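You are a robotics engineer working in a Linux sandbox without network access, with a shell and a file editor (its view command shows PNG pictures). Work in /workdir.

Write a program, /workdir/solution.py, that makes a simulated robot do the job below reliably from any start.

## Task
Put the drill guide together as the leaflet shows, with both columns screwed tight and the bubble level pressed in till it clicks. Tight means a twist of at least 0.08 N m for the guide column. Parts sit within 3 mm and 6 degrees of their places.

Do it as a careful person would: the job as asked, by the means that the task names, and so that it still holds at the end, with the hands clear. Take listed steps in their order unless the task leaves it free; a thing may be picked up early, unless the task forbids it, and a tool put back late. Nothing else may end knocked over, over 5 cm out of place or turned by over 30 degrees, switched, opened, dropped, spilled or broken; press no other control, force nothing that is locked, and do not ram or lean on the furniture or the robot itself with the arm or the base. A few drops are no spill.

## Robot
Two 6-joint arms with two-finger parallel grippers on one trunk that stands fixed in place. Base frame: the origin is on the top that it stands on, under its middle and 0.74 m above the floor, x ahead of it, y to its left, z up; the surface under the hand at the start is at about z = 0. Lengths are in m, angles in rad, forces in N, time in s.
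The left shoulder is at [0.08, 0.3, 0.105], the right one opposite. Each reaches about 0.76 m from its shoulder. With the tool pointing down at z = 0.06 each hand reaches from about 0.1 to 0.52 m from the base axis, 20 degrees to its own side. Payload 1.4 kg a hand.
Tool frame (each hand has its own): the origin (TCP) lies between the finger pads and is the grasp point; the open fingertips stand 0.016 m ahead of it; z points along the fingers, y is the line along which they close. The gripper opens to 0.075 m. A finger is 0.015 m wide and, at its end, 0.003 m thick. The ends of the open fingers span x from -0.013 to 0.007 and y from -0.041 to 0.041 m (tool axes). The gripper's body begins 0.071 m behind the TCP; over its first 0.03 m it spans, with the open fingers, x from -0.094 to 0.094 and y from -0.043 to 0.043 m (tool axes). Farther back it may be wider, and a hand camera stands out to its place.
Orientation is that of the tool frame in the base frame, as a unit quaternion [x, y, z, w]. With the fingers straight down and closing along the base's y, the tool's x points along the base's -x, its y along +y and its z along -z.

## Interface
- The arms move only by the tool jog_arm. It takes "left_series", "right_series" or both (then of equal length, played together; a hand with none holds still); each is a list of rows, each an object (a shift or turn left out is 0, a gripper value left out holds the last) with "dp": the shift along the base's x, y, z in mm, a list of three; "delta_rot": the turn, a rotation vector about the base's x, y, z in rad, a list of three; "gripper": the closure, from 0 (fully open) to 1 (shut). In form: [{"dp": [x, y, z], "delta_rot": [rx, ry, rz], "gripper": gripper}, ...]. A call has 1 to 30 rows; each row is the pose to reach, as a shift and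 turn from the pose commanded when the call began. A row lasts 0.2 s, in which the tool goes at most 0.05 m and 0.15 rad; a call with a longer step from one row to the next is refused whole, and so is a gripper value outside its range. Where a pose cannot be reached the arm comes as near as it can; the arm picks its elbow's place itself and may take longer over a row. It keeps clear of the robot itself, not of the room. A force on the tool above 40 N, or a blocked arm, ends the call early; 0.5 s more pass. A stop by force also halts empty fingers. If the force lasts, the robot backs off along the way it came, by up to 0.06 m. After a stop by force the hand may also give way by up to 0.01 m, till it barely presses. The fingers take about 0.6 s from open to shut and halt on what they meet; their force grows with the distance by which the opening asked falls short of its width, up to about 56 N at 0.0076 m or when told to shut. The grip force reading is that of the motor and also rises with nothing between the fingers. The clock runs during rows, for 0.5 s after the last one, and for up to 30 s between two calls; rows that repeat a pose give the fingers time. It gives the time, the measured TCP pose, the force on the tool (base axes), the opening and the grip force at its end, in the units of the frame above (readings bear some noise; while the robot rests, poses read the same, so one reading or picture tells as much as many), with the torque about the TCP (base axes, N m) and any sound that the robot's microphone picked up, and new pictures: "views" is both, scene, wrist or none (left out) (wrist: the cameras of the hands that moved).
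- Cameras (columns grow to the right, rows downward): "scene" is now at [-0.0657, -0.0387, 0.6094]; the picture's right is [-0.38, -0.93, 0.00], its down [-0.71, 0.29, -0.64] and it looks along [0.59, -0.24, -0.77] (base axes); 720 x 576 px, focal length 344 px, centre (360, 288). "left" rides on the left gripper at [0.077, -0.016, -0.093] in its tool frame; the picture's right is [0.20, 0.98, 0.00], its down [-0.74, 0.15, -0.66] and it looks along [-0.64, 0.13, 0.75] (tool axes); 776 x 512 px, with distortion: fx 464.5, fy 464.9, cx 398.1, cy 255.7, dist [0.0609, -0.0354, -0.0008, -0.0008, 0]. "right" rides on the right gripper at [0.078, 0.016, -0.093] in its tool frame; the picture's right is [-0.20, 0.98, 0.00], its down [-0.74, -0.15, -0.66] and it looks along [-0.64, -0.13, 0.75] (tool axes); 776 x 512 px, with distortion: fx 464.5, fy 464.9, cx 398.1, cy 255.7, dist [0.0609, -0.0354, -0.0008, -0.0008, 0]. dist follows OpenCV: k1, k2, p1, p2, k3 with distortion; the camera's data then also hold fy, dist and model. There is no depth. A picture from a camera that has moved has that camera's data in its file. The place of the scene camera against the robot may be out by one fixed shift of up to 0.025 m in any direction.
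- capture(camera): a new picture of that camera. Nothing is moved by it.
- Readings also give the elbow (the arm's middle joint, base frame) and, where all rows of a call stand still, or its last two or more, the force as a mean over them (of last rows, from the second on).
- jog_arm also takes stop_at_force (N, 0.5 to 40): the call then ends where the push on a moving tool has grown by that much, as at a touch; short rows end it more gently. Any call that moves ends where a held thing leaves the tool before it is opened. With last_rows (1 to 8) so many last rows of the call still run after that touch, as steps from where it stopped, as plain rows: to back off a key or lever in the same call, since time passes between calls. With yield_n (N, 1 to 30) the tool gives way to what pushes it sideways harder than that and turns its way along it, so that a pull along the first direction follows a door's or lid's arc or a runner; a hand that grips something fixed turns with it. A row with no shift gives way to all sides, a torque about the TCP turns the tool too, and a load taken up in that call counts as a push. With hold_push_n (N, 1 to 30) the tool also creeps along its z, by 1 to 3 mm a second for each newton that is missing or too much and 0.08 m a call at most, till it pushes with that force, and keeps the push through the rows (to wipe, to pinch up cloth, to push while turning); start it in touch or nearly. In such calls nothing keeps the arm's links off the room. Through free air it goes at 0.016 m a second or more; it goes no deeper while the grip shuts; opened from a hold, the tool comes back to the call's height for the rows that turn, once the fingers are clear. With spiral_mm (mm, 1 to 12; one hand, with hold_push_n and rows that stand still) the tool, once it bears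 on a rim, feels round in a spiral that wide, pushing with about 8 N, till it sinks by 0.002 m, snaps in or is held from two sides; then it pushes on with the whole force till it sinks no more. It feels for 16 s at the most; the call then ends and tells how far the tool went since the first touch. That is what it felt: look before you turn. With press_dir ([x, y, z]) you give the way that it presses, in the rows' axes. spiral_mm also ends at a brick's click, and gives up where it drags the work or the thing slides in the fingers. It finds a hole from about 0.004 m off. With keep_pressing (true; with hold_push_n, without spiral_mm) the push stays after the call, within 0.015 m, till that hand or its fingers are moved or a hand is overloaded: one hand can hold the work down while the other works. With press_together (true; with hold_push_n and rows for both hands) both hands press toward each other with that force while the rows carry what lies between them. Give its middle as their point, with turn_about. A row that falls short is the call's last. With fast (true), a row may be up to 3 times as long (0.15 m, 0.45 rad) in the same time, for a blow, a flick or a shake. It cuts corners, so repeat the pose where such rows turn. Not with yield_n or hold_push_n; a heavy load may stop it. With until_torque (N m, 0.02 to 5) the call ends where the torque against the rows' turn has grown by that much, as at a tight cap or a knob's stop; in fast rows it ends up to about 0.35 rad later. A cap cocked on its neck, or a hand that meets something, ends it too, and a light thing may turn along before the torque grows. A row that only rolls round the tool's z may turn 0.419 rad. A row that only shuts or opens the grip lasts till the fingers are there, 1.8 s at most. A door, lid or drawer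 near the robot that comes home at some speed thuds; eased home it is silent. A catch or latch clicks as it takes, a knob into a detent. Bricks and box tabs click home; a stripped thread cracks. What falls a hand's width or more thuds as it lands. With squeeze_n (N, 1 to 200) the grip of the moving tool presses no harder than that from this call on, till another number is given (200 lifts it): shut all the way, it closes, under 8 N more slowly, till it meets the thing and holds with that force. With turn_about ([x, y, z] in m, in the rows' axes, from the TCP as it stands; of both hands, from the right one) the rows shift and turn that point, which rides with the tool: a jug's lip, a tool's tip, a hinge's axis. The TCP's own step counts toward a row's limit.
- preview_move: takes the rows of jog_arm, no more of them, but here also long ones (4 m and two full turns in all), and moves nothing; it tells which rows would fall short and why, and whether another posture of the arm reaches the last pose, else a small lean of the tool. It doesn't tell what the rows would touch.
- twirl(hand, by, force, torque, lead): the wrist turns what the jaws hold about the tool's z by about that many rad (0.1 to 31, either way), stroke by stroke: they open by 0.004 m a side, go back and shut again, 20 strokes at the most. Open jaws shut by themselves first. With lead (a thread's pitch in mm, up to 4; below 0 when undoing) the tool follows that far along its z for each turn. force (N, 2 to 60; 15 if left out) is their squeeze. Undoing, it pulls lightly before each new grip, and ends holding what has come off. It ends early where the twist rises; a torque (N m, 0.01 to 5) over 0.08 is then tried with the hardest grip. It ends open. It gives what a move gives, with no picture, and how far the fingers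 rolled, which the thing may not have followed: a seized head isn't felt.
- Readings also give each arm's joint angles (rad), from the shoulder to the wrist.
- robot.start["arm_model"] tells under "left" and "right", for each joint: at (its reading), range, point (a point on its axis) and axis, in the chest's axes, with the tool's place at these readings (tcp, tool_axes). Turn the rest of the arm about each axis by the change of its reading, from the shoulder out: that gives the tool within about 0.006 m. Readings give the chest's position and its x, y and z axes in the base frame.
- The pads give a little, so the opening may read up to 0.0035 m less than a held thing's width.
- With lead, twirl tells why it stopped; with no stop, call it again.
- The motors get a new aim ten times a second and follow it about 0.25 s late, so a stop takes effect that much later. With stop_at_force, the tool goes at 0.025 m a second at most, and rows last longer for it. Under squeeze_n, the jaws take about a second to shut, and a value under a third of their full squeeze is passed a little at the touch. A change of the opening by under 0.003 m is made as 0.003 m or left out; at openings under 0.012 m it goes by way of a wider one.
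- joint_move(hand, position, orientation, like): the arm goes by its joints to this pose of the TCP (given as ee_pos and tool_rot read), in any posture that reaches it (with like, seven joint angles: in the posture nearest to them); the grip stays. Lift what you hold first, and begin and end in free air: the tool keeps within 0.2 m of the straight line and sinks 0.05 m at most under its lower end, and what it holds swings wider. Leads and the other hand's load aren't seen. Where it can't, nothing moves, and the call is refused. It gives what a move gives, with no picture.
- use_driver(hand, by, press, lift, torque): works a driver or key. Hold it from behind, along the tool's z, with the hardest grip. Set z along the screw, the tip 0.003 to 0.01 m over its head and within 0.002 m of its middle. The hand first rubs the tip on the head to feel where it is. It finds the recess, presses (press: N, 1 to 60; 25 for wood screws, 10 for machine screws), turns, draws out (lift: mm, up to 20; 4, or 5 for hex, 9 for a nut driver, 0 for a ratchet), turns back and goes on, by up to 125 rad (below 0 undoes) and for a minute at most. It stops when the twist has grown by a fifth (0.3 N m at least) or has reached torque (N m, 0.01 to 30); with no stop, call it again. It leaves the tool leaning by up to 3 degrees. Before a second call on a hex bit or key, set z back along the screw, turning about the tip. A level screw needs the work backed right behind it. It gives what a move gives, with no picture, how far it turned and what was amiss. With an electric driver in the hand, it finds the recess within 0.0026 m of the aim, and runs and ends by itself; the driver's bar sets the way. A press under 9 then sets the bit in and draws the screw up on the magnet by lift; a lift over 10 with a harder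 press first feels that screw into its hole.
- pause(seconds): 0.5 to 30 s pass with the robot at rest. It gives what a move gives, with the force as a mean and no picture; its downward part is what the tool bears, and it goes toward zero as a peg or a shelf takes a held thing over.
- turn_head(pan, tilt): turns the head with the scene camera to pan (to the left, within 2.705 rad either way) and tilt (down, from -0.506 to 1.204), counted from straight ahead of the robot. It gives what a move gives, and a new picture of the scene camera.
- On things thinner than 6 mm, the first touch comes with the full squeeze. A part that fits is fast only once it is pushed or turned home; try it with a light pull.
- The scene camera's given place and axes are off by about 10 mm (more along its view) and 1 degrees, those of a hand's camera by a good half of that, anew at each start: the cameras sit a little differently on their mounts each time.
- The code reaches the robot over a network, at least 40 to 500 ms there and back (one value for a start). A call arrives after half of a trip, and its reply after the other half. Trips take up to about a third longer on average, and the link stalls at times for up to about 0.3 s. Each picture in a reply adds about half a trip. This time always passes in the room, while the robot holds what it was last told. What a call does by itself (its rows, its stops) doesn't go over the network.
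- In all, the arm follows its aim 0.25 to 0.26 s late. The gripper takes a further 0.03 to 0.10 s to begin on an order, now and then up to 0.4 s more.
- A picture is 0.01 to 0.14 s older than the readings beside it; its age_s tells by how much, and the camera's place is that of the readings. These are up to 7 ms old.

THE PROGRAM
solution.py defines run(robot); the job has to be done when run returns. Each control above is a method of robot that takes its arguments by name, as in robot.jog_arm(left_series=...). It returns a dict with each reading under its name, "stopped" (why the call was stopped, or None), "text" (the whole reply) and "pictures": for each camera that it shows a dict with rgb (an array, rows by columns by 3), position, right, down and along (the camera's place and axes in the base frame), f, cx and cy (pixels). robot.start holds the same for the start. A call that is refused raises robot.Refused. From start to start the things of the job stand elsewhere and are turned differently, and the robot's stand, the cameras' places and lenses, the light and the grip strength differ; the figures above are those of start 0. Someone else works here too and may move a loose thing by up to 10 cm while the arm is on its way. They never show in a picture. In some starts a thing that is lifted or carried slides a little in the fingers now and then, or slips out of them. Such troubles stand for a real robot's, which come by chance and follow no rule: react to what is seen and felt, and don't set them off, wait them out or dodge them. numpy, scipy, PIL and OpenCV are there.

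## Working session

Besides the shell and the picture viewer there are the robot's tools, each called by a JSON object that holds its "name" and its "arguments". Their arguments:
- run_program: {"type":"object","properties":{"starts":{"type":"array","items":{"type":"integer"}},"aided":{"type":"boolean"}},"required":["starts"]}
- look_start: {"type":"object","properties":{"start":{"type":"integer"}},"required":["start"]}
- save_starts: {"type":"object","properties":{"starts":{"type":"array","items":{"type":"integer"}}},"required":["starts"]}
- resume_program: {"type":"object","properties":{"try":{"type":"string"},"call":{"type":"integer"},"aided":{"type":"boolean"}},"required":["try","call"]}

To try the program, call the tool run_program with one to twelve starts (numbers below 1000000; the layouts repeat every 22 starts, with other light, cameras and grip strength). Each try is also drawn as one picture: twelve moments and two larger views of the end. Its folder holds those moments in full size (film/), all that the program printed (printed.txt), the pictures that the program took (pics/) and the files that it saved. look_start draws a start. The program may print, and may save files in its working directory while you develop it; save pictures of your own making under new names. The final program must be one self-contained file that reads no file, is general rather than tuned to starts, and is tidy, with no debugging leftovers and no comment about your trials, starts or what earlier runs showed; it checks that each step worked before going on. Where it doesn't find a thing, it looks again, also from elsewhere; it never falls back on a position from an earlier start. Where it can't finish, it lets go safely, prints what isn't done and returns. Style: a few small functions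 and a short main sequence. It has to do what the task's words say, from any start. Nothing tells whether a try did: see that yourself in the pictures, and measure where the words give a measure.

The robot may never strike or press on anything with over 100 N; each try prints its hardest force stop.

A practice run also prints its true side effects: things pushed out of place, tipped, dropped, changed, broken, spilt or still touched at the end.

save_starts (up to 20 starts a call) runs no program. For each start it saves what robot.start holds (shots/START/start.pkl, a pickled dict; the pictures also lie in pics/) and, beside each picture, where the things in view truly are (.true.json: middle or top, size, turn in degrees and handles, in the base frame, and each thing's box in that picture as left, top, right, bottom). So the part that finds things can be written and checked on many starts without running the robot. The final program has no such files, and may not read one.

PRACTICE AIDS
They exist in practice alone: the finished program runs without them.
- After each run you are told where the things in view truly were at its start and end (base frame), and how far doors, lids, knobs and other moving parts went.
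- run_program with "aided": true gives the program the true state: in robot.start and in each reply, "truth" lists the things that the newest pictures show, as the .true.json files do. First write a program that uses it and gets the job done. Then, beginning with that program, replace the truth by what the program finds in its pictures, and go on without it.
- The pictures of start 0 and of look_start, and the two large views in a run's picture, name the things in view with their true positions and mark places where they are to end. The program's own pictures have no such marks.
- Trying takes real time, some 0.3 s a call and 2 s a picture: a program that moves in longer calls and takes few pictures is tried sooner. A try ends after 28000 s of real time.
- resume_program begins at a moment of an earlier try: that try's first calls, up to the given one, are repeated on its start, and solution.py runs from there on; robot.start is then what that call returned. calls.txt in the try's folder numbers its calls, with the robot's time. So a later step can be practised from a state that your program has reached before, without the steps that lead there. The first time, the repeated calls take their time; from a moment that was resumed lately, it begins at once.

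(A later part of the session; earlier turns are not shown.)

```bash
cd /workdir && wc -l src/* dev/*.py && cat runs/006_start17/trace.txt | head -100
```

```text
   59 src/a_geom.py
  159 src/b_shapes.py
   42 src/c_kit.py
  161 src/d_vision.py
  116 src/e_arm.py
   56 src/f_cell.py
   14 dev/armerr.py
   12 dev/crop.py
   43 dev/dbg.py
   11 dev/e1.py
   15 dev/e2.py
   14 dev/e3.py
   23 dev/fing.py
   58 dev/fing2.py
   76 dev/fit.py
   99 dev/geo.py
   30 dev/kin.py
   45 dev/lib0.py
   15 dev/mont.py
   18 dev/t1.py
   10 dev/vl.py
   33 dev/x1.py
   23 dev/x2.py
 1132 total
  [1] t3 n10 dp[ 1.4 77.8 -0.8] dr[ 4.9 -9.  59.9]  -> [ 399.6 -220.3  129.6] F[ 3.9  0.5 -0.2] M[-0.05  0.02 -0.07] w75.0 gf0.0
  [2] t4 n5 dp[10.4 90.3 -9.6] dr[-0.  -0.2 20. ]  -> [ 410.1 -129.8  120.8] F[-3.5 -1.7 -0.7] M[ 0.    0.01 -0.03] w75.0 gf0.0
  pic3  tcp[ 410.1 -129.2  119.5] off[ 0.   0.6 -1.3] sk[-0.1  1.3  1.4] boar50/0.52 base306/0.90 carr145/0.99 stan68/1.00
  [6] t8 n4 dp[-60.1 -30.2   0.5] dr[-4.8 -0.2  3.9]  -> [ 349.8 -159.2  120.7] F[ 1.7 -0.5  1.1] M[ 0.02  0.03 -0.02] w75.0 gf0.0
  pic4  tcp[ 351.8 -163.1  119.6] off[ 2.  -3.9 -1.1] sk[-0.1  1.3  1.2] boar13/1.00 base360/0.85 colu54/0.93 spri110/1.00 spri28/0.89 carr97/0.99 stan45/1.00 spin14/0.86
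  [8] t10 n5 dp[-89.6 -20.7   0.4] dr[-0.3 -0.5  4.2]  -> [ 260.3 -179.6  120.9] F[2.1 0.6 0.5] M[-0.01  0.08  0.03] w75.0 gf0.1
  pic5  tcp[ 259.7 -178.1  118.8] off[-0.6  1.5 -2.1] sk[-0.2  1.3 -2.8] boar123/0.67 base261/0.78 bush27/1.00 pin53/0.72 pin53/0.57 colu138/0.97 spri110/0.92 spri81/0.93 stan10/1.00
board [ 401.6 -131.3    0. ] r[ 0.  -0.  -0.5]
  [10] t13 n2 dp[0 0 0] dr[0. 0. 0.] g0.40  -> [ 260.7 -180.1  120.8] F[1.1 0.2 0.6] M[0.01 0.01 0.01] w45.0 gf0.2
  [11] t14 n5 dp[-74.  -13.4 -44.2] dr[-4.9  0.6 -6.1]  -> [ 187.  -194.2   77.3] F[1.7 1.5 0.6] M[0.02 0.03 0.03] w45.0 gf0.1
  pic6 pre tcp[ 186.7 -193.    75.1] off[-0.3  1.2 -2.2] sk[-0.5  1.  -2.2] boar213/0.67 base112/0.70 bush68/0.71 pin52/0.96 pin42/0.93 colu35/0.97 spri110/0.87
  [13] t16 n2 dp[ -0.7   0.8 -15.6] dr[ 0.4  0.2 -0.1]  -> [ 185.6 -193.3   61.9] F[-0.9 -1.6 -0.2] M[-0.01  0.01 -0.01] w45.0 gf0.0
  pic7 pre2 tcp[ 185.6 -192.3   59.6] off[ 0.   1.  -2.3] sk[-0.5  0.9 -2. ] boar200/0.71 base72/0.67 bush68/0.72 pin52/0.96 pin29/0.90 colu26/1.00 spri94/0.96
  [15] t18 n3 dp[  0.3  -0.1 -15.1] dr[ 0.2  0.3 -0.2]  -> [ 186.3 -194.    46.7] F[ 0.1 -1.5  0.3] M[-0.05  0.01  0.01] w45.0 gf0.0
  pic8 at tcp[ 186.1 -193.    44.8] off[-0.2  1.  -1.9] sk[-0.5  1.  -1.9] boar195/0.71 base33/0.52 bush68/0.59 pin53/0.94 pin20/0.95 colu13/1.00 spri75/0.97
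   grasp err [ 0.7 -0.3 -0.3] r[-0.1  0.2 -0.3]
  [17] t21 n4 dp[0 0 0] dr[0. 0. 0.] g1.00 squeeze_n=30 -> [ 186.5 -193.5   46.3] F[ 1.3  1.3 -0.4] M[ 0.   -0.02  0.  ] w25.0 gf27.9
  pic9 shut tcp[ 186.4 -192.6   44.1] off[-0.1  0.9 -2.2] sk[-0.5  0.9 -1.9] boar192/0.68 base44/0.57 bush43/0.79 pin53/0.94 pin37/0.95 spri44/1.00
   grasp [-1.5 -0.  31.9] r[-116.3  137.3   -0.4]
  [19] t24 n8 dp[ 0.  0. 60.] dr[0. 0. 0.]  -> [ 186.4 -193.5  105.6] F[ 1.4  0.5 -2.5] M[ 0.01 -0.02  0.  ] w25.0 gf27.3
  pic10 lift tcp[ 186.  -191.3  103.4] off[-0.4  2.2 -2.2] sk[-0.6  0.8 -2.1] boar250/0.72 base241/0.80 bush59/0.68 pin52/0.96 pin52/0.92 colu24/0.96 spri25/1.00 spri43/0.98
     held [ 186.2 -189.7   71.7] r[ 0.7 -0.  -0.7] inhand [-1.6 -0.  31.7] r[-116.   136.9   -0.7] d [0.  0.  0.2] r[ 0.4 -0.3 -0. ]
  [21] t26 n7 dp[144.   -8.7   6.6] dr[-0.  -0.1  0.1]  -> [ 330.5 -203.4  112.9] F[-2.6  0.3 -2.2] M[-0.01 -0.05 -0.04] w25.0 gf28.2
  [22] t28 n6 dp[ 71.6 100.1 -12. ] dr[-0.7  0.5 -0. ]  -> [ 403.1 -102.   100.1] F[-2.7 -2.5 -2.4] M[ 0.04 -0.02 -0.01] w25.0 gf27.4
  pic11 over tcp[ 404.7 -102.3   98.4] off[ 1.6 -0.3 -1.7] sk[-0.1  1.1 -2.4] boar35/1.00 base238/0.80 bush59/0.88 carr71/0.99 stan77/1.00 spin15/0.87
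     held [ 404.7 -100.7   66.7] r[ 0.9  0.5 -0.8] inhand [-1.6 -0.  31.7] r[-115.9  136.9   -0.9] d [0.  0.1 0.2] r[ 0.6 -0.2  0. ]
  [24] t31 n4 dp[ -3.1   0.4 -22.2] dr[-0.8 -0.5 -0. ]  -> [ 398.4 -101.2   78.2] F[4.1 2.1 0.4] M[0.   0.06 0.02] w25.0 gf27.8
  pic12 servo tcp[ 399.6 -102.6   76. ] off[ 1.2 -1.4 -2.2] sk[-0.1  1.3 -2.3] boar34/1.00 base232/0.79 bush58/0.71 carr33/0.97 stan48/1.00
     held [ 399.5 -101.6   44.3] r[-0.6  0.9 -0.9] inhand [-1.5  0.  31.7] r[-116.3  137.3   -0.6] d [-0.1  0.   0.2] r[0.  0.1 0. ]
   err [-2.44 -0.59 -0.22] [0.87 0.57]
  [26] t32 n2 dp[2.  0.3 0.2] dr[ 0.6 -0.8  0. ]  -> [ 400.  -101.1   78.2] F[ 1.8  0.8 -0.6] M[0.03 0.01 0.  ] w25.0 gf27.7
  pic13 servo tcp[ 401.4 -102.5   76. ] off[ 1.4 -1.4 -2.2] sk[ 0.   1.3 -2.3] boar34/1.00 base239/0.79 bush58/0.69 carr38/0.97 stan55/1.00
     held [ 401.8 -101.2   44.3] r[-0.  -0.2 -0.8] inhand [-1.6  0.  31.7] r[-116.2  137.2   -0.7] d [-0.1  0.1  0.2] r[ 0.2  0.  -0. ]
   err [-0.13 -0.16 -0.22] [-0.19  0.04]
  [28] t35 n8 dp[  0.    0.  -18.8] dr[0. 0. 0.] stop_at_force=12 -> [ 400.4 -101.1   60.9] F[ 0.2  0.7 -0.3] M[0.05 0.02 0.03] w25.0 gf27.4
  pic14 down tcp[ 401.6 -102.1   59. ] off[ 1.2 -1.  -1.9] sk[-0.1  1.3 -2.3] boar16/1.00 base221/0.75 bush42/0.93 carr25/1.00 stan35/1.00
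     held [ 402.1 -100.9   27.5] r[ 0.  -0.5 -0.8] inhand [-1.5 -0.  31.6] r[-116.1  137.1   -0.6] d [-0.  -0.   0.3] r[ 0.3 -0.2  0. ]
   rel [ 0.1 -0.1 15.5] r[ 0.  -0.5 -0.4]
  [30] t37 n2 dp[0 0 0] dr[0. 0. 0.] g0.47  -> [ 400.7 -101.6   60.5] F[-1.5 -0.8  0.6] M[ 0.    0.01 -0.02] w40.0 gf0.0
  pic15 open tcp[ 401.6 -102.1   58.7] off[ 0.9 -0.5 -1.8] sk[-0.2  1.3 -2.1] boar12/1.00 base223/0.75 bush68/0.93 carr25/0.96 stan34/1.00
   rel [-0.3 -1.  16.3] r[-0.6 -0.  -0.5]
  [32] t39 n4 dp[ 0.  0. 50.] dr[0. 0. 0.]  -> [ 400.8 -101.7  110.4] F[-2.1 -1.2 -1.8] M[ 0.01 -0.01  0.03] w40.0 gf0.1
  pic16 up tcp[ 401.6 -101.7  108.6] off[ 0.8  0.  -1.8] sk[-0.2  1.1 -2.3] boar41/1.00 base238/0.84 bush68/0.91 carr90/1.00 stan84/1.00 spin34/0.68
   rel [-0.6 -1.  17. ] r[-0.8  0.3 -0.5]
  [34] t42 n6 dp[-71.6 -98.3  11.4] dr[0.5 0.7 0.4]  -> [ 328.8 -199.8  122. ] F[2.9 1.4 1.2] M[-0.03  0.03 -0.05] w40.0 gf0.1
  [35] t43 n2 dp[0 0 0] dr[0. 0. 0.] g0.60  -> [ 329.1 -199.5  122.2] F[2.2 1.2 1.4] M[ 0.01 -0.04 -0.04] w30.0 gf0.1
  [36] t45 n4 dp[-45.9   6.4 -39.4] dr[ 0.1  0.  -0.1]  -> [ 284.2 -193.7   83.4] F[-1.3 -1.5 -1.3] M[ 0.02 -0.05  0.03] w30.0 gf0.1
  pic17 pre tcp[ 283.7 -191.9   82.4] off[-0.5  1.8 -1. ] sk[-0.2  1.1 -2.2] boar192/0.57 base160/0.71 pin53/0.62 pin52/0.83 colu48/0.94 spri48/0.92 spri110/0.95 carr30/1.00 stan25/1.00
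  [38] t47 n2 dp[  0.5  -1.1 -16.4] dr[-0.1 -0.1 -0. ]  -> [ 283.9 -194.4   67.7] F[0.2 0.6 0.6] M[-0.01 -0.01  0.  ] w30.0 gf0.0
  pic18 pre2 tcp[ 283.3 -192.5   67. ] off[-0.6  1.9 -0.7] sk[-0.2  1.1 -2.1] boar176/0.53 base138/0.70 pin53/0.62 pin52/0.83 colu29/0.93 spri48/0.92 spri101/0.98 carr15/1.00 stan13/1.00
  [40] t48 n3 dp[  1.3  -0.4 -16. ] dr[-0.  -0.1 -0.1]  -> [ 284.9 -195.2   50.9] F[ 0.2 -0.2  0.6] M[0.01 0.01 0.01] w30.0 gf0.1
  pic19 at tcp[ 284.1 -193.1   50.5] off[-0.8  2.1 -0.4] sk[-0.3  1.1 -2. ] boar173/0.47 base102/0.67 pin53/0.74 pin52/0.88 colu11/0.91 spri40/1.00 spri99/0.93
   grasp err [0.5 0.3 0.5] r[-0.1  0.1  0.1]
  [42] t52 n4 dp[0 0 0] dr[0. 0. 0.] g1.00 squeeze_n=30 -> [ 285.1 -195.2   50.7] F[-0.4  0.4  0.2] M[-0.02  0.   -0.04] w10.8 gf27.0
  pic20 shut tcp[ 284.4 -193.3   50.2] off[-0.7  1.9 -0.5] sk[-0.3  1.2 -2. ] boar170/0.49 base96/0.68 pin52/0.88 colu10/1.00 spri97/0.94
   grasp [-2.8  0.  38.2] r[ 116.2 -137.4    0.1]
  [44] t54 n8 dp[ 0.  0. 60.] dr[0. 0. 0.]  -> [ 286.2 -194.4  109.4] F[ 0.2 -0.7 -0.4] M[0.02 0.   0.01] w10.8 gf26.1
  pic21 lift tcp[ 285.7 -191.8  108.7] off[-0.5  2.6 -0.7] sk[-0.3  1.1 -2.2] boar219/0.57 base188/0.75 pin29/1.00 pin52/0.79 colu51/0.90 colu73/0.95 spri43/1.00 spri110/1.00 carr71/0.99 stan45/1.00
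     held [ 286.3 -189.5   70.3] r[-0.8  0.5 -0.7] inhand [-2.3 -0.1 38.4] r[ 115.6 -136.7   -0.4] d [ 0.1 -0.4 -0.2] r[-0.8  0.5 -0. ]
  [46] t58 n9 dp[140.6 125.   -3.3] dr[ 0.8 -0.5  0. ]  -> [426.6 -69.7 106.4] F[-3.  -1.8 -2.5] M[ 0.01 -0.02  0.02] w10.8 gf26.0
  pic22 over tcp[429.7 -70.5 104.5] off[ 3.1 -0.8 -1.9] sk[-0.3  1.  -2.4] boar48/1.00 base150/0.91 bush43/0.84 pin29/1.00 carr45/0.91 stan76/1.00
     held [430.9 -67.6  66.1] r[ 0.2 -0.1 -0.3] inhand [-2.3 -0.1 38.4] r[ 115.4 -136.5    0.1] d [ 0.1 -0.5 -0.2] r[-0.8  0.8  0. ]
  [48] t60 n4 dp[ -3.9   2.8 -21.6] dr[-0.2  0.1 -0. ]  -> [421.8 -67.2  83.7] F[ 2.2  1.8 -0.1] M[-0.01  0.03  0.01] w10.8 gf26.0
  pic23 servo tcp[424.3 -69.2  81.4] off[ 2.5 -2.  -2.3] sk[-0.2  1.1 -2.4] boar45/1.00 base129/0.94 bush57/0.81 pin28/0.71 carr21/1.00 stan51/1.00
     held [424.8 -65.9  43.2] r[ 1.   0.6 -0.7] inhand [-2.8  0.2 38.3] r[ 115.8 -137.     1.3] d [-0.2  0.  -0.1] r[0.2 0.9 0. ]
   err [-1.99 -0.69 -1.3 ] [ 0.63 -1.  ]
  [50] t62 n2 dp[1.6 1.4 1.3] dr[-1.  -0.7 -0. ]  -> [424.  -64.9  85.6] F[-3.9 -2.5 -1.6] M[ 0.05  0.02 -0.01] w10.8 gf26.4
  pic24 servo tcp[426.7 -66.4  83.6] off[ 2.7 -1.5 -2. ] sk[ 0.1  0.9 -2.5] boar46/1.00 base138/0.91 bush49/0.92 pin30/0.63 carr23/0.96 stan53/1.00
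     held [428.  -63.2  45.4] r[ 0.9 -0.6 -0.6] inhand [-2.9  0.  38.2] r[ 116.1 -137.3    1.2] d [0.1 0.2 0. ] r[ 0.5  0.5 -0. ]
   err [1.2  2.13 0.95] [-0.61 -0.86]
  [52] t63 n2 dp[-0.8 -1.6 -0.9] dr[-0.9  0.6 -0. ]  -> [423.1 -66.8  85.6] F[0.4 0.4 0.3] M[0.04 0.03 0.02] w10.8 gf26.7
  pic25 servo tcp[425.5 -68.3  83.5] off[ 2.4 -1.5 -2.1] sk[ 0.1  1.  -2.6] boar45/1.00 base135/0.93 bush55/0.87 pin29/0.55 carr25/1.00 stan54/1.00
     held [426.4 -65.9  45.2] r[-0.2  0.  -0.6] inhand [-2.9  0.1 38.2] r[ 116.1 -137.3    1.2] d [-0.   0.1  0. ] r[ 0.4  0.6 -0. ]
   err [-0.37 -0.48  0.75] [0.02 0.22]
  [54] t65 n2 dp[ 0.4  0.3 -0.8] dr[ 0.2 -0.   0. ]  -> [423.  -66.   84.6] F[-3.4 -2.1 -2. ] M[ 0.01  0.01 -0.02] w10.8 gf26.1
  pic26 servo tcp[425.7 -68.   82.6] off[ 2.7 -2.  -2. ] sk[ 0.2  1.  -2.6] boar45/1.00 base135/0.92 bush55/0.89 pin30/0.60 carr25/1.00 stan52/1.00
     held [426.4 -65.7  44.4] r[-0.3  0.2 -0.6] inhand [-2.9  0.2 38.2] r[ 116.  -137.2    1.4] d [-0.1  0.1  0. ] r[ 0.4  0.7 -0. ]
   err [-0.32 -0.25 -0.14] [0.23 0.29]
  [56] t66 n2 dp[0.2 0.1 0.1] dr[ 0.3 -0.2  0. ]  -> [424.  -66.4  83.6] F[2.8 2.3 0.2] M[-0.02  0.    0.01] w10.8 gf25.6
  pic27 servo tcp[425.8 -67.4  81.1] off[ 1.8 -1.  -2.5] sk[ 0.   0.9 -2.4] boar45/1.00 base134/0.91 bush55/0.87 pin29/0.59 carr23/1.00 stan51/1.00
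     held [426.5 -64.8  42.9] r[ 0.   0.4 -0.7] inhand [-2.9  0.2 38.2] r[ 115.9 -137.1    1.6] d [-0.2  0.1  0. ] r[0.5 0.9 0. ]
   err [-0.28  0.62 -1.55] [ 0.39 -0.03]
  [58] t69 n7 dp[  0.    0.  -16.4] dr[0. 0. 0.] stop_at_force=12 -> [424.3 -66.6  68.1] F[6.8 5.1 1.6] M[ 0.01  0.04 -0.03] w10.8 gf26.5
  pic28 down tcp[425.7 -67.   65.4] off[ 1.4 -0.4 -2.7] sk[ 0.1  1.  -2.3] boar40/1.00 base125/0.92 bush59/0.86 carr11/1.00 stan35/1.00
     held [426.7 -64.5  27.2] r[-0.2 -0.7 -0.6] inhand [-2.8  0.1 38.2] r[ 116.1 -137.4    0.2] d [-0.  0. -0.] r[0.1 0.  0. ]
   rel [23.9 37.  15.2] r[-0.2 -0.7 -0. ]
  [60] t71 n2 dp[0 0 0] dr[0. 0. 0.] g0.63  -> [423.4 -66.7  67. ] F[2.7 2.3 0.7] M[-0.02  0.01 -0.03] w27.8 gf0.1
  pic29 open tcp[425.1 -67.4  64.6] off[ 1.7 -0.7 -2.4] sk[-0.   1.  -2.3] boar36/1.00 base122/0.93 bush60/0.83 pin50/0.92 carr11/1.00 stan33/1.00
   rel [24.3 36.8 14.4] r[-0.6  0.2 -0. ]
```

```bash
cd /workdir && cat src/a_geom.py src/b_shapes.py src/c_kit.py
```

```text
"""Puts the drill guide together with the right arm, guided by its hand camera.

Each picture is matched with a model of the kit, edge by edge. That gives the true pose of the
hand, of the parts and of the part in the fingers, so every move is aimed by what is seen.
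"""
import cv2
import numpy as np
from scipy.spatial.transform import Rotation

MM = 0.001
DEG = np.pi / 180
UP = np.array([0.0, 0.0, 1.0])


class Trouble(Exception):
    """A step cannot be finished."""


# ---------------------------------------------------------------- poses

def rotation(vector):
    return cv2.Rodrigues(np.asarray(vector, float))[0]


def rotvec(matrix):
    return Rotation.from_matrix(matrix).as_rotvec()


def pose(place=(0, 0, 0), turn=np.eye(3)):
    result = np.eye(4)
    result[:3, :3], result[:3, 3] = turn, place
    return result


def upright(x, y, z, yaw=0.0):
    return pose((x, y, z), rotation(yaw * UP))


def inverse(frame):
    return pose(-frame[:3, :3].T @ frame[:3, 3], frame[:3, :3].T)


def carry(frame, points):
    return np.asarray(points) @ frame[:3, :3].T + frame[:3, 3]


def unit(vectors):
    return vectors / (np.linalg.norm(vectors, axis=-1, keepdims=True) + 1e-12)


def heading(frame):
    return np.arctan2(frame[1, 0], frame[0, 0])


def aim(azimuth, lean):
    """Tool axes: fingers down, leaned towards the azimuth, closing level and across it."""
    return rotation(azimuth * UP) @ rotation((0, -lean, 0)) @ np.diag([-1.0, 1.0, -1.0])


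# ---------------------------------------------------------------- shapes

# How the colour changes from inside a part to outside it; zero allows any change.
DARK, PALE, ANY = (0.58, 0.58, 0.58), (-0.58, -0.58, -0.58), (0.0, 0.0, 0.0)
TEAL, ORANGE, YELLOW = (0.85, -0.35, -0.35), (-0.6, 0.55, 0.55), (-0.4, -0.3, 0.9)


def edge_rows(points, along, outward, tint, comb=0.0):
    """Edge samples, one per row: point, tangent, outward direction, tint, coil pitch."""
    columns = [np.broadcast_to(c, points.shape) for c in (points, along, outward, tint)]
    return np.hstack(columns + [np.full((len(points), 1), comb)])


class Block:
    """An upright prism with rounded corners, given in mm; a rod if it is all corner."""

    def __init__(self, radius, low, high, tint, at=(0, 0), half=None, bevel=0.0, comb=0.0, gap=3.0):
        self.radius, self.low, self.high = radius * MM, low * MM, high * MM
        self.tint, self.bevel, self.comb, self.gap = tint, bevel * MM, comb * MM, gap * MM
        self.at = np.array(at) * MM
        self.core = np.array(half or (radius, radius)) * MM - self.radius
        self.rim, self.out = self.trace()
        angles = np.arange(24) * np.pi / 12
        walls = np.c_[np.cos(angles), np.sin(angles)]
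        self.faces = np.r_[np.c_[walls, np.zeros(24)], [UP, -UP]]
        self.extent = np.r_[walls @ self.at + np.abs(walls) @ self.core + self.radius, self.high, -self.low]

    def trace(self):
        """Points round the prism and their outward normals."""
        count = 4 * max(4, int(np.ceil(np.pi / 2 * self.radius / self.gap))) if self.radius else 0
        angles = (np.arange(count) + 0.5) * 2 * np.pi / max(count, 1)
        out = [np.c_[np.cos(angles), np.sin(angles)]]
        rim = [np.sign(out[0]) * self.core + self.radius * out[0]]
        for normal in np.r_[np.eye(2), -np.eye(2)]:
            span = np.abs(normal[::-1]) * self.core
            count = int(2 * span.max() / self.gap)
            steps = (np.arange(count)[:, None] + 0.5) * 2 / max(count, 1) - 1
            rim.append(normal * (self.core + self.radius) + steps * span)
            out.append(np.tile(normal, (count, 1)))
        return [np.pad(np.vstack(rows), ((0, 0), (0, 1))) for rows in ([r + self.at for r in rim], out)]

    def edges(self, eye):
        """The outline seen from the eye, and the creases of an unbevelled block."""
        rows = [self.sides(eye)]
        along = np.cross(UP, self.out)
        for height, sign in ((self.high, 1), (self.low, -1)):
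            points = self.rim + height * UP
            front = ((eye - points) * self.out).sum(1)
            above = sign * (eye[2] - height)
            flat = (np.abs(front) > abs(above))[:, None]
            points = points - self.bevel * np.where(flat, self.out, sign * UP)
            outward = unit(self.out + sign * UP)
            rows.append(edge_rows(points, along, outward, self.tint)[(front > 0) != (above > 0)])
            if above > 0 and not self.bevel:
                rows.append(edge_rows(points, along, outward, ANY)[front > 0])
        return np.vstack(rows)

    def sides(self, eye):
        count = max(2, int((self.high - self.low) / self.gap))
        heights = np.linspace(self.low + self.bevel + MM, self.high - self.bevel - MM, count)
        rows = []
        for sign in (1, -1):
            centre = self.at
            for _ in range(3):
                sight = eye[:2] - centre
                graze = np.arccos(min(0.99, self.radius / np.linalg.norm(sight)))
                angle = np.arctan2(sight[1], sight[0]) + sign * graze
                normal = np.array([np.cos(angle), np.sin(angle), 0.0])
                centre = self.at + np.sign(normal[:2]) * self.core
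            foot = np.r_[centre, 0] + self.radius * normal
            rows.append(edge_rows(foot + heights[:, None] * UP, UP, normal, self.tint, self.comb))
        return np.vstack(rows)

    def hides(self, eye, points, margin):
        """Whether the block, grown by the margin, lies between the eye and each point."""
        room = self.extent + margin - self.faces @ eye
        rate = (points - eye) @ self.faces.T
        cross = room / np.where(np.abs(rate) < 1e-9, 1e-9, rate)
        enter = np.where(rate < -1e-9, cross, 0).max(1)
        return enter < np.where(rate < -1e-9, 1, cross).min(1)

    def distance(self, points):
        level = np.linalg.norm(np.maximum(np.abs(points[:, :2] - self.at) - self.core, 0), axis=1) - self.radius
        upward = np.maximum(points[:, 2] - self.high, self.low - points[:, 2])
        return np.where((level > 0) & (upward > 0), np.hypot(level, upward), np.maximum(level, upward))


class Hole(Block):
    """The bevelled mouth of a bore in a top face."""

    def __init__(self, radius, height, at=(0, 0), bevel=1.0):
        super().__init__(radius, height - bevel, height, DARK, at, bevel=bevel, gap=2.0)

    def edges(self, eye):
        above = eye[2] - self.high
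        front = ((eye - self.rim) * self.out).sum(1)
        points = self.rim + np.where((front > above)[:, None], self.high * UP + self.bevel * self.out, self.low * UP)
        steep = above > 0.2 * np.linalg.norm(eye[:2] - self.at)
        return edge_rows(points, np.cross(UP, self.out), self.out, DARK)[:len(points) * steep]


class Body:
    """Something rigid, with its pose in its parent's frame."""

    def __init__(self, name, parent=None, local=np.eye(4), blocks=(), holes=()):
        self.name, self.parent, self.local = name, parent, local.copy()
        self.blocks, self.holes = blocks, holes

    @property
    def world(self):
        return self.parent.world @ self.local if self.parent else self.local

    def chain(self):
        return [self] + (self.parent.chain() if self.parent else [])

    def attach(self, parent, world=None):
        world = self.world if world is None else world
        self.parent, self.local = parent, inverse(parent.world) @ world if parent else world

    def edges(self, eye):
        """Edge samples in the body's frame that its own blocks leave in view."""
        rows = np.vstack([block.edges(eye) for block in self.blocks])
        for block in self.blocks:
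            rows = rows[~block.hides(eye, rows[:, :3], -0.5 * MM - block.bevel / 2)]
        return np.vstack([rows] + [hole.edges(eye) for hole in self.holes])


class Fingers(Body):
    """Both fingers, in the tool's frame."""

    # outer root, outer knee, outer tip, near and far corner of the pad's tip, far and near corner of its root
    CORNERS = MM * np.array([[6.1, 23.9, -51.5], [6.1, 7.5, -12.4], [5.9, 2.7, 15.6], [4.9, 0.1, 15.5],
                             [-7.6, -0.4, 13.1], [-57.6, 2.7, -43.1], [4.7, 2.7, -50.9]])
    ROOT = MM * np.array([[10, 0, -62], [10, 28, -62], [-70, 0, -62], [-50, 28, -62], [10, 28, -48]])
    width = 0.075

    def placed(self, points, side):
        return (points + (0, self.width / 2, 0)) * (1, side, 1)

    def hulls(self):
        parts = self.CORNERS[1:5], np.r_[self.CORNERS[[0, 1, 3, 4, 5, 6]], self.ROOT]
        return [self.placed(part, side) for part in parts for side in (1, -1)]

    def edges(self, eye):
        rows = []
        for side in (1, -1):
            corners = self.placed(self.CORNERS, side)
            lines = [(0, 1, 14), (1, 2, 6), (2, 3, 2)]
            if side * eye[1] < self.width / 2 - 4 * MM:
                lines += [(3, 4, 4), (4, 5, 16)]
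            for first, last, count in lines:
                start, along = corners[first], corners[last] - corners[first]
                outward = unit(np.cross(along, start - eye))
                outward *= np.sign(outward @ (start - corners.mean(0)))
                points = start + np.linspace(0.12, 0.88, count)[:, None] * along
                rows.append(edge_rows(points, unit(along), outward, DARK))
        return np.vstack(rows)


# ---------------------------------------------------------------- the kit (mm)

BOARD_TOP, PLATE_TOP, STUD_TOP = 12, 30, 42
STUDS, PIN_HOLES, RECESS = ((48, 0), (-48, 0)), ((24, 36), (-24, 36)), (0, -34)

SHAPES = {
    "board": ([Block(0, 0, BOARD_TOP, PALE, half=(250, 110), gap=6),
               Block(4, BOARD_TOP, 21, DARK, (-215, -62), (17, 17)),
               Block(4, BOARD_TOP, 26, DARK, (-140, -62), (38, 12))], []),
    "base": ([Block(10, 14, PLATE_TOP, TEAL, half=(75, 50))]
             + [Block(3.9, PLATE_TOP, STUD_TOP, ANY, at, bevel=1.0) for at in STUDS],
             [Hole(9.4, PLATE_TOP), Hole(9.5, PLATE_TOP, RECESS)] + [Hole(6.4, PLATE_TOP, at) for at in PIN_HOLES]),
    "bushing": ([Block(9, 0, 15, YELLOW, bevel=1.0, gap=2), Block(12.5, 15, 27, YELLOW, bevel=0.3, gap=2)],
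                [Hole(4.3, 27, bevel=1.7)]),
    "pin": ([Block(6, 0, 42, DARK, bevel=1.0, gap=1.5)], []),
    "level": ([Block(9, 0, 14, YELLOW, bevel=0.8, gap=1.5)], []),
    "column": ([Block(8, 0, 150, ANY, bevel=1.2, gap=2)], []),
    "spring": ([Block(11.5, 0, 70, DARK, bevel=0.8, comb=5.5, gap=2)], []),
    "carriage": ([Block(12.5, 0, 24, ORANGE, half=(66, 19))], [Hole(8.3, 24, at) for at in STUDS + ((0, 0),)]),
    "stand": ([Block(26, 0, 62, ANY)], []),
    "spindle": ([Block(4, 0, 62, DARK, bevel=2.0, gap=2), Block(8, 62, 91, ANY, bevel=0.8, gap=2),
                 Block(14, 91, 98, DARK, bevel=0.8, gap=2), Block(8.6, 98, 126, DARK, bevel=0.8, gap=2)], []),
}

# Where the parts are packed on the board: only the places to look at first.
PACKING = {"base": [(0, 30, 12)], "bushing": [(-215, -62, 12)], "pin": [(-117, -62, 12), (-163, -62, 12)],
           "level": [(140, -68, 12)], "column": [(-150, 65, 12), (-225, 65, 12)],
           "spring": [(-123, 2, 12), (-188, 2, 12)], "carriage": [(180, -12, 12)],
           "stand": [(200, 68, 12)], "spindle": [(200, 68, 16)]}


class Kit:
    """The board and all the parts."""

    def __init__(self):
        self.board = Body("board", None, np.eye(4), *SHAPES["board"])
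        self.parts = {name: [Body(name, self.board, pose(np.array(at) * MM), *SHAPES[name]) for at in places]
                      for name, places in PACKING.items()}
        self.base = self.parts["base"][0]
        self.bodies = [self.board] + [part for parts in self.parts.values() for part in parts]
```

```bash
cd /workdir && cat src/d_vision.py src/e_arm.py
```

```text
# ---------------------------------------------------------------- seeing

def sample(image, pixels):
    pixels = pixels.astype(np.float32)
    return cv2.remap(image, pixels[..., 0], pixels[..., 1], cv2.INTER_LINEAR, borderMode=cv2.BORDER_REPLICATE)


def doubt(tilt, yaw, across, height):
    """How far a pose may be off: about its x, y and z in degrees, then along them in mm."""
    return np.array([tilt * DEG, tilt * DEG, yaw * DEG, across * MM, across * MM, height * MM]) + 1e-7


class View:
    """An undistorted picture of the hand camera, and the fitting of bodies to it."""

    def __init__(self, picture, camera, fingers):
        self.camera, self.fingers = camera, fingers
        self.focal = np.array([picture["f"], picture.get("fy", picture["f"])])
        self.centre = np.array([picture["cx"], picture["cy"]])
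        lens = np.array([[self.focal[0], 0, self.centre[0]], [0, self.focal[1], self.centre[1]], [0, 0, 1]])
        bend = np.array(picture.get("dist", np.zeros(5)))
        rgb = cv2.undistort(picture["rgb"], lens, bend)
        self.rgb = cv2.GaussianBlur(rgb.astype(np.float32), (0, 0), 0.7)
        self.frame = (cv2.undistort(np.full(rgb.shape[:2], 255, np.uint8), lens, bend) == 255).astype(np.uint8)
        self.frame = cv2.erode(self.frame, np.ones((9, 9)), borderValue=0)
        self.frame[-50:] = 0
        self.clear = self.frame * (1 - self.finger_mask())
        self.support = {}

    def project(self, points):
        return np.clip(points[..., :2] / np.maximum(points[..., 2:], MM) * self.focal + self.centre, -5000, 5000)

    def finger_mask(self):
        mask = np.zeros_like(self.frame)
        for hull in self.fingers.hulls():
            pixels = self.project(carry(inverse(self.camera.local), hull))
            cv2.fillConvexPoly(mask, cv2.convexHull(np.int32(np.round(pixels))), 1)
        return cv2.dilate(mask, np.ones((7, 7)))

    def outline(self, body, others):
        """The body's edge samples that are in sight."""
        eye = self.camera.world[:3, 3]
        rows = body.edges(carry(inverse(body.world), eye))
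        if not len(rows):
            return rows
        points = carry(inverse(self.camera.world) @ body.world, rows[:, :3])
        free = self.frame if body is self.fingers else self.clear
        rows = rows[(points[:, 2] > 0.02) & (sample(free, self.project(points)[None])[0] > 0)]
        for other in others:
            if other is not body and len(rows):
                into = inverse(other.world)
                points = carry(into @ body.world, rows[:, :3])
                margin = -0.7 * MM if other.name in ("board", "base") else 0.7 * MM
                rows = rows[~np.any([b.hides(carry(into, eye), points, margin) for b in other.blocks], axis=0)]
        return rows

    def pixels(self, body, rows):
        """Where edge samples lie in the picture, their outward normals, and pixels per metre along them."""
        to_camera = inverse(self.camera.world) @ body.world
        pixels, ahead, outside = (self.project(carry(to_camera, rows[:, :3] + 1e-4 * step))
                                  for step in (0, rows[:, 3:6], rows[:, 6:9]))
        normals = unit((ahead - pixels)[:, ::-1] * (1, -1))
        normals *= np.where(((outside - pixels) * normals).sum(1) < 0, -1, 1)[:, None]
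        return pixels, normals, np.linalg.norm(ahead - pixels, axis=1) * 1e4

    def match(self, body, rows, reach):
        """The nearest fitting edge across each sample: its pixel, the normal and a weight."""
        pixels, normals, scale = self.pixels(body, rows)
        steps = np.arange(-reach - 2, reach + 2.1, 0.5)
        line = pixels[:, None] + normals[:, None] * steps[None, :, None]
        along = normals[:, None, ::-1] * (1, -1)
        if rows[:, 12].any():
            pitch = (rows[:, 12] * scale)[:, None, None]
            profile = np.min([sample(self.rgb, line + k * pitch * along) for k in np.linspace(-0.5, 0.5, 9)], axis=0)
        else:
            profile = np.mean([sample(self.rgb, line + k * along) for k in (-1.5, 0, 1.5)], axis=0)
        change, steps = profile[:, 2:] - profile[:, :-2], steps[1:-1]
        tinted = np.maximum(np.einsum("ijk,ik->ij", change, rows[:, 9:12]), 0)
        slope = np.where(rows[:, 9:12].any(1)[:, None], tinted, np.linalg.norm(change, axis=2))
        peaks = (slope[:, 1:-1] >= slope[:, :-2]) & (slope[:, 1:-1] > slope[:, 2:])
        best = (slope[:, 1:-1] * peaks * np.exp(-0.5 * (steps[1:-1] / reach) ** 2)).argmax(1) + 1
        index = np.arange(len(rows))
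        before, top, after = (slope[index, best + k] for k in (-1, 0, 1))
        offset = steps[best] + np.clip(0.25 * (before - after) / np.minimum(before - 2 * top + after, -1e-6), -1, 1)
        contrast = top * peaks[index, best - 1] / (profile[index, best + 1].mean(1) + 20)
        return pixels + normals * offset[:, None], normals, np.clip((contrast - 0.02) / 0.08, 0, 1)

    def misfit(self, body, rows, found, normals, movers):
        """Each sample's distance from its edge in pixels, and how it changes as the movers move."""
        points = carry(body.world, rows[:, :3])
        seen = carry(inverse(self.camera.world), points)
        error = ((self.project(seen) - found) * normals).sum(1)
        pull = normals * self.focal / seen[:, 2:]
        pull = np.c_[pull, -(pull * seen[:, :2]).sum(1) / seen[:, 2]] @ self.camera.world[:3, :3].T
        rates = np.zeros((len(rows), 6 * len(movers)))
        for k, mover in enumerate(movers):
            sign = (mover in body.chain()) - (mover in self.camera.chain())
            if sign:
                local = pull @ mover.world[:3, :3]
                rates[:, 6 * k:6 * k + 6] = sign * np.c_[np.cross(carry(inverse(mover.world), points), local), local]
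        return error, rates

    def fit(self, bodies, doubts, reaches, others=None):
        """Moves the doubted bodies so that the edges of the bodies lie on those of the picture."""
        others = bodies if others is None else others
        movers = list(doubts)
        start = [mover.local for mover in movers]
        prior = np.concatenate([doubts[mover] for mover in movers]) ** -2
        shift = np.zeros(len(prior))
        for reach in reaches:
            outlines = [(body, self.outline(body, others)) for body in bodies]
            matches = [(body, rows, *self.match(body, rows, reach)) for body, rows in outlines if len(rows)]
            spread = max(0.6, reach / 4)
            for _ in range(4):
                stiffness, push = np.diag(prior), prior * shift
                for body, rows, found, normals, weight in matches:
                    error, rates = self.misfit(body, rows, found, normals, movers)
                    weight = weight / (spread ** 2 + error ** 2) / (1 + (error / spread / 3) ** 2) / 3
                    stiffness = stiffness + rates.T @ (rates * weight[:, None])
                    push = push + rates.T @ (error * weight)
                shift = shift - np.linalg.solve(stiffness, push)
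                for mover, local, step in zip(movers, start, shift.reshape(-1, 6)):
                    mover.local = local @ pose(step[3:], rotation(step[:3]))
        self.support.update({body: (0, 0.0) for body in bodies})
        for body, rows, found, normals, weight in matches:
            hits = (np.abs(self.misfit(body, rows, found, normals, [])[0]) < 1.2) & (weight > 0.1)
            self.support[body] = len(rows), hits.mean()

    def shows(self, body, share=0.55):
        count, hits = self.support.get(body, (0, 0.0))
        return count >= 15 and hits >= share

    def scan(self, body, others, span, yaws=(0.0,), step=3 * MM):
        """The level pose near the body's own at which its outline best parts the colours, and that score."""
        tint = np.array(body.blocks[0].tint, np.float32)
        shade = cv2.GaussianBlur(np.log(self.rgb + 12) @ tint, (0, 0), 1.5)
        eye, to_camera = self.camera.world[:3, 3], inverse(self.camera.world)
        ticks = np.arange(-int(span / step), int(span / step) + 1) * step
        shifts = np.stack(np.meshgrid(ticks, ticks, [0.0]), -1).reshape(-1, 3)
        tiles = np.round(shifts / 0.04)
        best = -np.inf, body.world
        for yaw in yaws:
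            for tile in np.unique(tiles, axis=0):
                turned = body.world @ upright(0, 0, 0, yaw)
                near = shifts[(tiles == tile).all(1)]
                rows = body.edges(carry(inverse(turned), eye - near.mean(0)))
                rows = rows[(rows[:, 9:12].astype(np.float32) == tint).all(1)]
                rows = rows[::max(1, len(rows) // 60)]
                points, along = carry(turned, rows[:, :3]), rows[:, 3:6] @ turned[:3, :3].T
                across = unit(np.cross(along, points + near.mean(0) - eye))
                across *= np.sign((across * (rows[:, 6:9] @ turned[:3, :3].T)).sum(1))[:, None]
                inside, outside = (self.project(carry(to_camera, points + side * step * across + near[:, None]))
                                   for side in (-0.8, 0.8))
                seen = sample(self.clear, inside) * sample(self.clear, outside)
                gain = np.clip((sample(shade, outside) - sample(shade, inside)) / 0.35, -0.5, 1) * seen
                score = gain.sum(1) / (0.6 * seen.sum(1) + 0.4 * len(rows))
                if score.max() > best[0]:
                    best = score.max(), pose(near[score.argmax()]) @ turned
        return best


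# ---------------------------------------------------------------- the arm

JOINTS = [0, 1, 3, 4, 5, 6]
FULL_OPENING = 0.075


class Linkage:
    """The right arm's joints."""

    def __init__(self, start):
        model, chest = start["arm_model"]["right"], np.array(start["chest position"])
        self.zero, self.limits = np.array(model["at"])[JOINTS], np.array(model["range"])[JOINTS]
        self.points, self.axes = np.array(model["point"])[JOINTS] + chest, unit(np.array(model["axis"])[JOINTS])
        self.tool = pose(model["tcp"] + chest, Rotation.from_matrix(np.array(model["tool_axes"]).T).as_matrix())

    def forward(self, angles):
        """The tool's pose, and a point on each joint's axis with that axis."""
        link, points, axes = np.eye(4), [], []
        for point, axis, angle in zip(self.points, self.axes, angles - self.zero):
            points.append(carry(link, point))
            axes.append(link[:3, :3] @ axis)
            turn = rotation(axis * angle)
            link = link @ pose(point - turn @ point, turn)
        return link @ self.tool, np.array(points), np.array(axes)

    def solve(self, goal, angles):
        """Joint angles for a tool pose and their least distance from a limit, below zero if out of reach."""
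        for _ in range(40):
            tool, points, axes = self.forward(angles)
            error = np.r_[goal[:3, 3] - tool[:3, 3], rotvec(goal[:3, :3] @ tool[:3, :3].T)]
            if np.abs(error).max() < 1e-4:
                return angles, np.minimum(angles - self.limits[:, 0], self.limits[:, 1] - angles).min()
            rates = np.r_[np.cross(axes, tool[:3, 3] - points).T, axes.T]
            step = np.linalg.solve(rates.T @ rates + 1e-5 * np.eye(6), rates.T @ error)
            angles = angles + step * min(1, 0.4 / np.abs(step).max())
        return angles, -1.0


class Arm:
    """Moves the right hand. `tool` is its true pose: the reading, corrected by the latest picture."""

    def __init__(self, robot):
        self.robot, self.linkage = robot, Linkage(robot.start)
        self.tool = Body("tool")
        self.fingers = Fingers("fingers", self.tool)
        self.offset, self.skew = np.zeros(3), np.eye(3)
        self.take(robot.start)
        picture = robot.start["pictures"]["right"]
        axes = Rotation.from_matrix(np.array([picture["right"], picture["down"], picture["along"]]).T)
        self.camera = Body("camera", self.tool, inverse(self.read) @ pose(picture["position"], axes.as_matrix()))

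    def take(self, reply):
        self.reply = reply
        self.read = pose(reply["right_ee_pos"], Rotation.from_quat(reply["right_tool_rot"]).as_matrix())
        self.angles = np.array(reply["right_joint angles"])[JOINTS]
        self.force = np.array(reply["right_wrist_force"])
        self.fingers.width = reply["right_width"]
        self.tool.local = pose(self.read[:3, 3] + self.offset, self.skew @ self.read[:3, :3])

    def learn(self):
        """Keeps the difference between the seen and the read pose for the moves to come."""
        self.offset = self.tool.local[:3, 3] - self.read[:3, 3]
        self.skew = self.tool.local[:3, :3] @ self.read[:3, :3].T

    def as_read(self, goal):
        return pose(goal[:3, 3] - self.offset, self.skew.T @ goal[:3, :3])

    def picture(self):
        return View(self.robot.capture(camera="right")["pictures"]["right"], self.camera, self.fingers)

    def jog(self, rows, **options):
        self.take(self.robot.jog_arm(right_series=rows, **options))
        return not self.reply["stopped"]

    def steps(self, goals, stride):
        """Poses as read, close enough together for rows, along straight lines through the goals."""
        poses = [self.read]
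        for goal in map(self.as_read, goals):
            start = poses[-1]
            shift, turn = goal[:3, 3] - start[:3, 3], rotvec(goal[:3, :3] @ start[:3, :3].T)
            count = int(max(np.linalg.norm(shift) / stride, np.linalg.norm(turn) / 0.12)) + 1
            poses += [pose(start[:3, 3] + shift * k / count, rotation(turn * k / count) @ start[:3, :3])
                      for k in range(1, count + 1)]
        return poses

    def reaches(self, poses):
        angles = self.angles
        for goal in poses:
            angles, margin = self.linkage.solve(goal, angles)
            if margin < 0.005:
                return False
        return True

    def move(self, *goals, stride=0.025, **options):
        """Takes the tool through true poses; tells whether nothing stopped it."""
        poses = self.steps(goals, stride)
        if not self.reaches(poses[1:]):
            raise Trouble("a pose is out of reach")
        for first in range(0, len(poses) - 1, 29):
            start = poses[first]
            rows = [{"dp": list((p[:3, 3] - start[:3, 3]) / MM), "delta_rot": list(rotvec(p[:3, :3] @ start[:3, :3].T))}
                    for p in poses[first + 1:first + 30]]
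            if not self.jog(rows + rows[-1:], **options):
                return False
        return True

    def shift(self, vector, **options):
        return self.move(pose(vector) @ self.tool.world, **options)

    def open(self, width):
        self.jog([{"gripper": float(np.clip(1 - width / FULL_OPENING, 0, 1))}] * 2)

    def grip(self, force):
        self.jog([{"gripper": 1.0}] * 4, squeeze_n=force)
```

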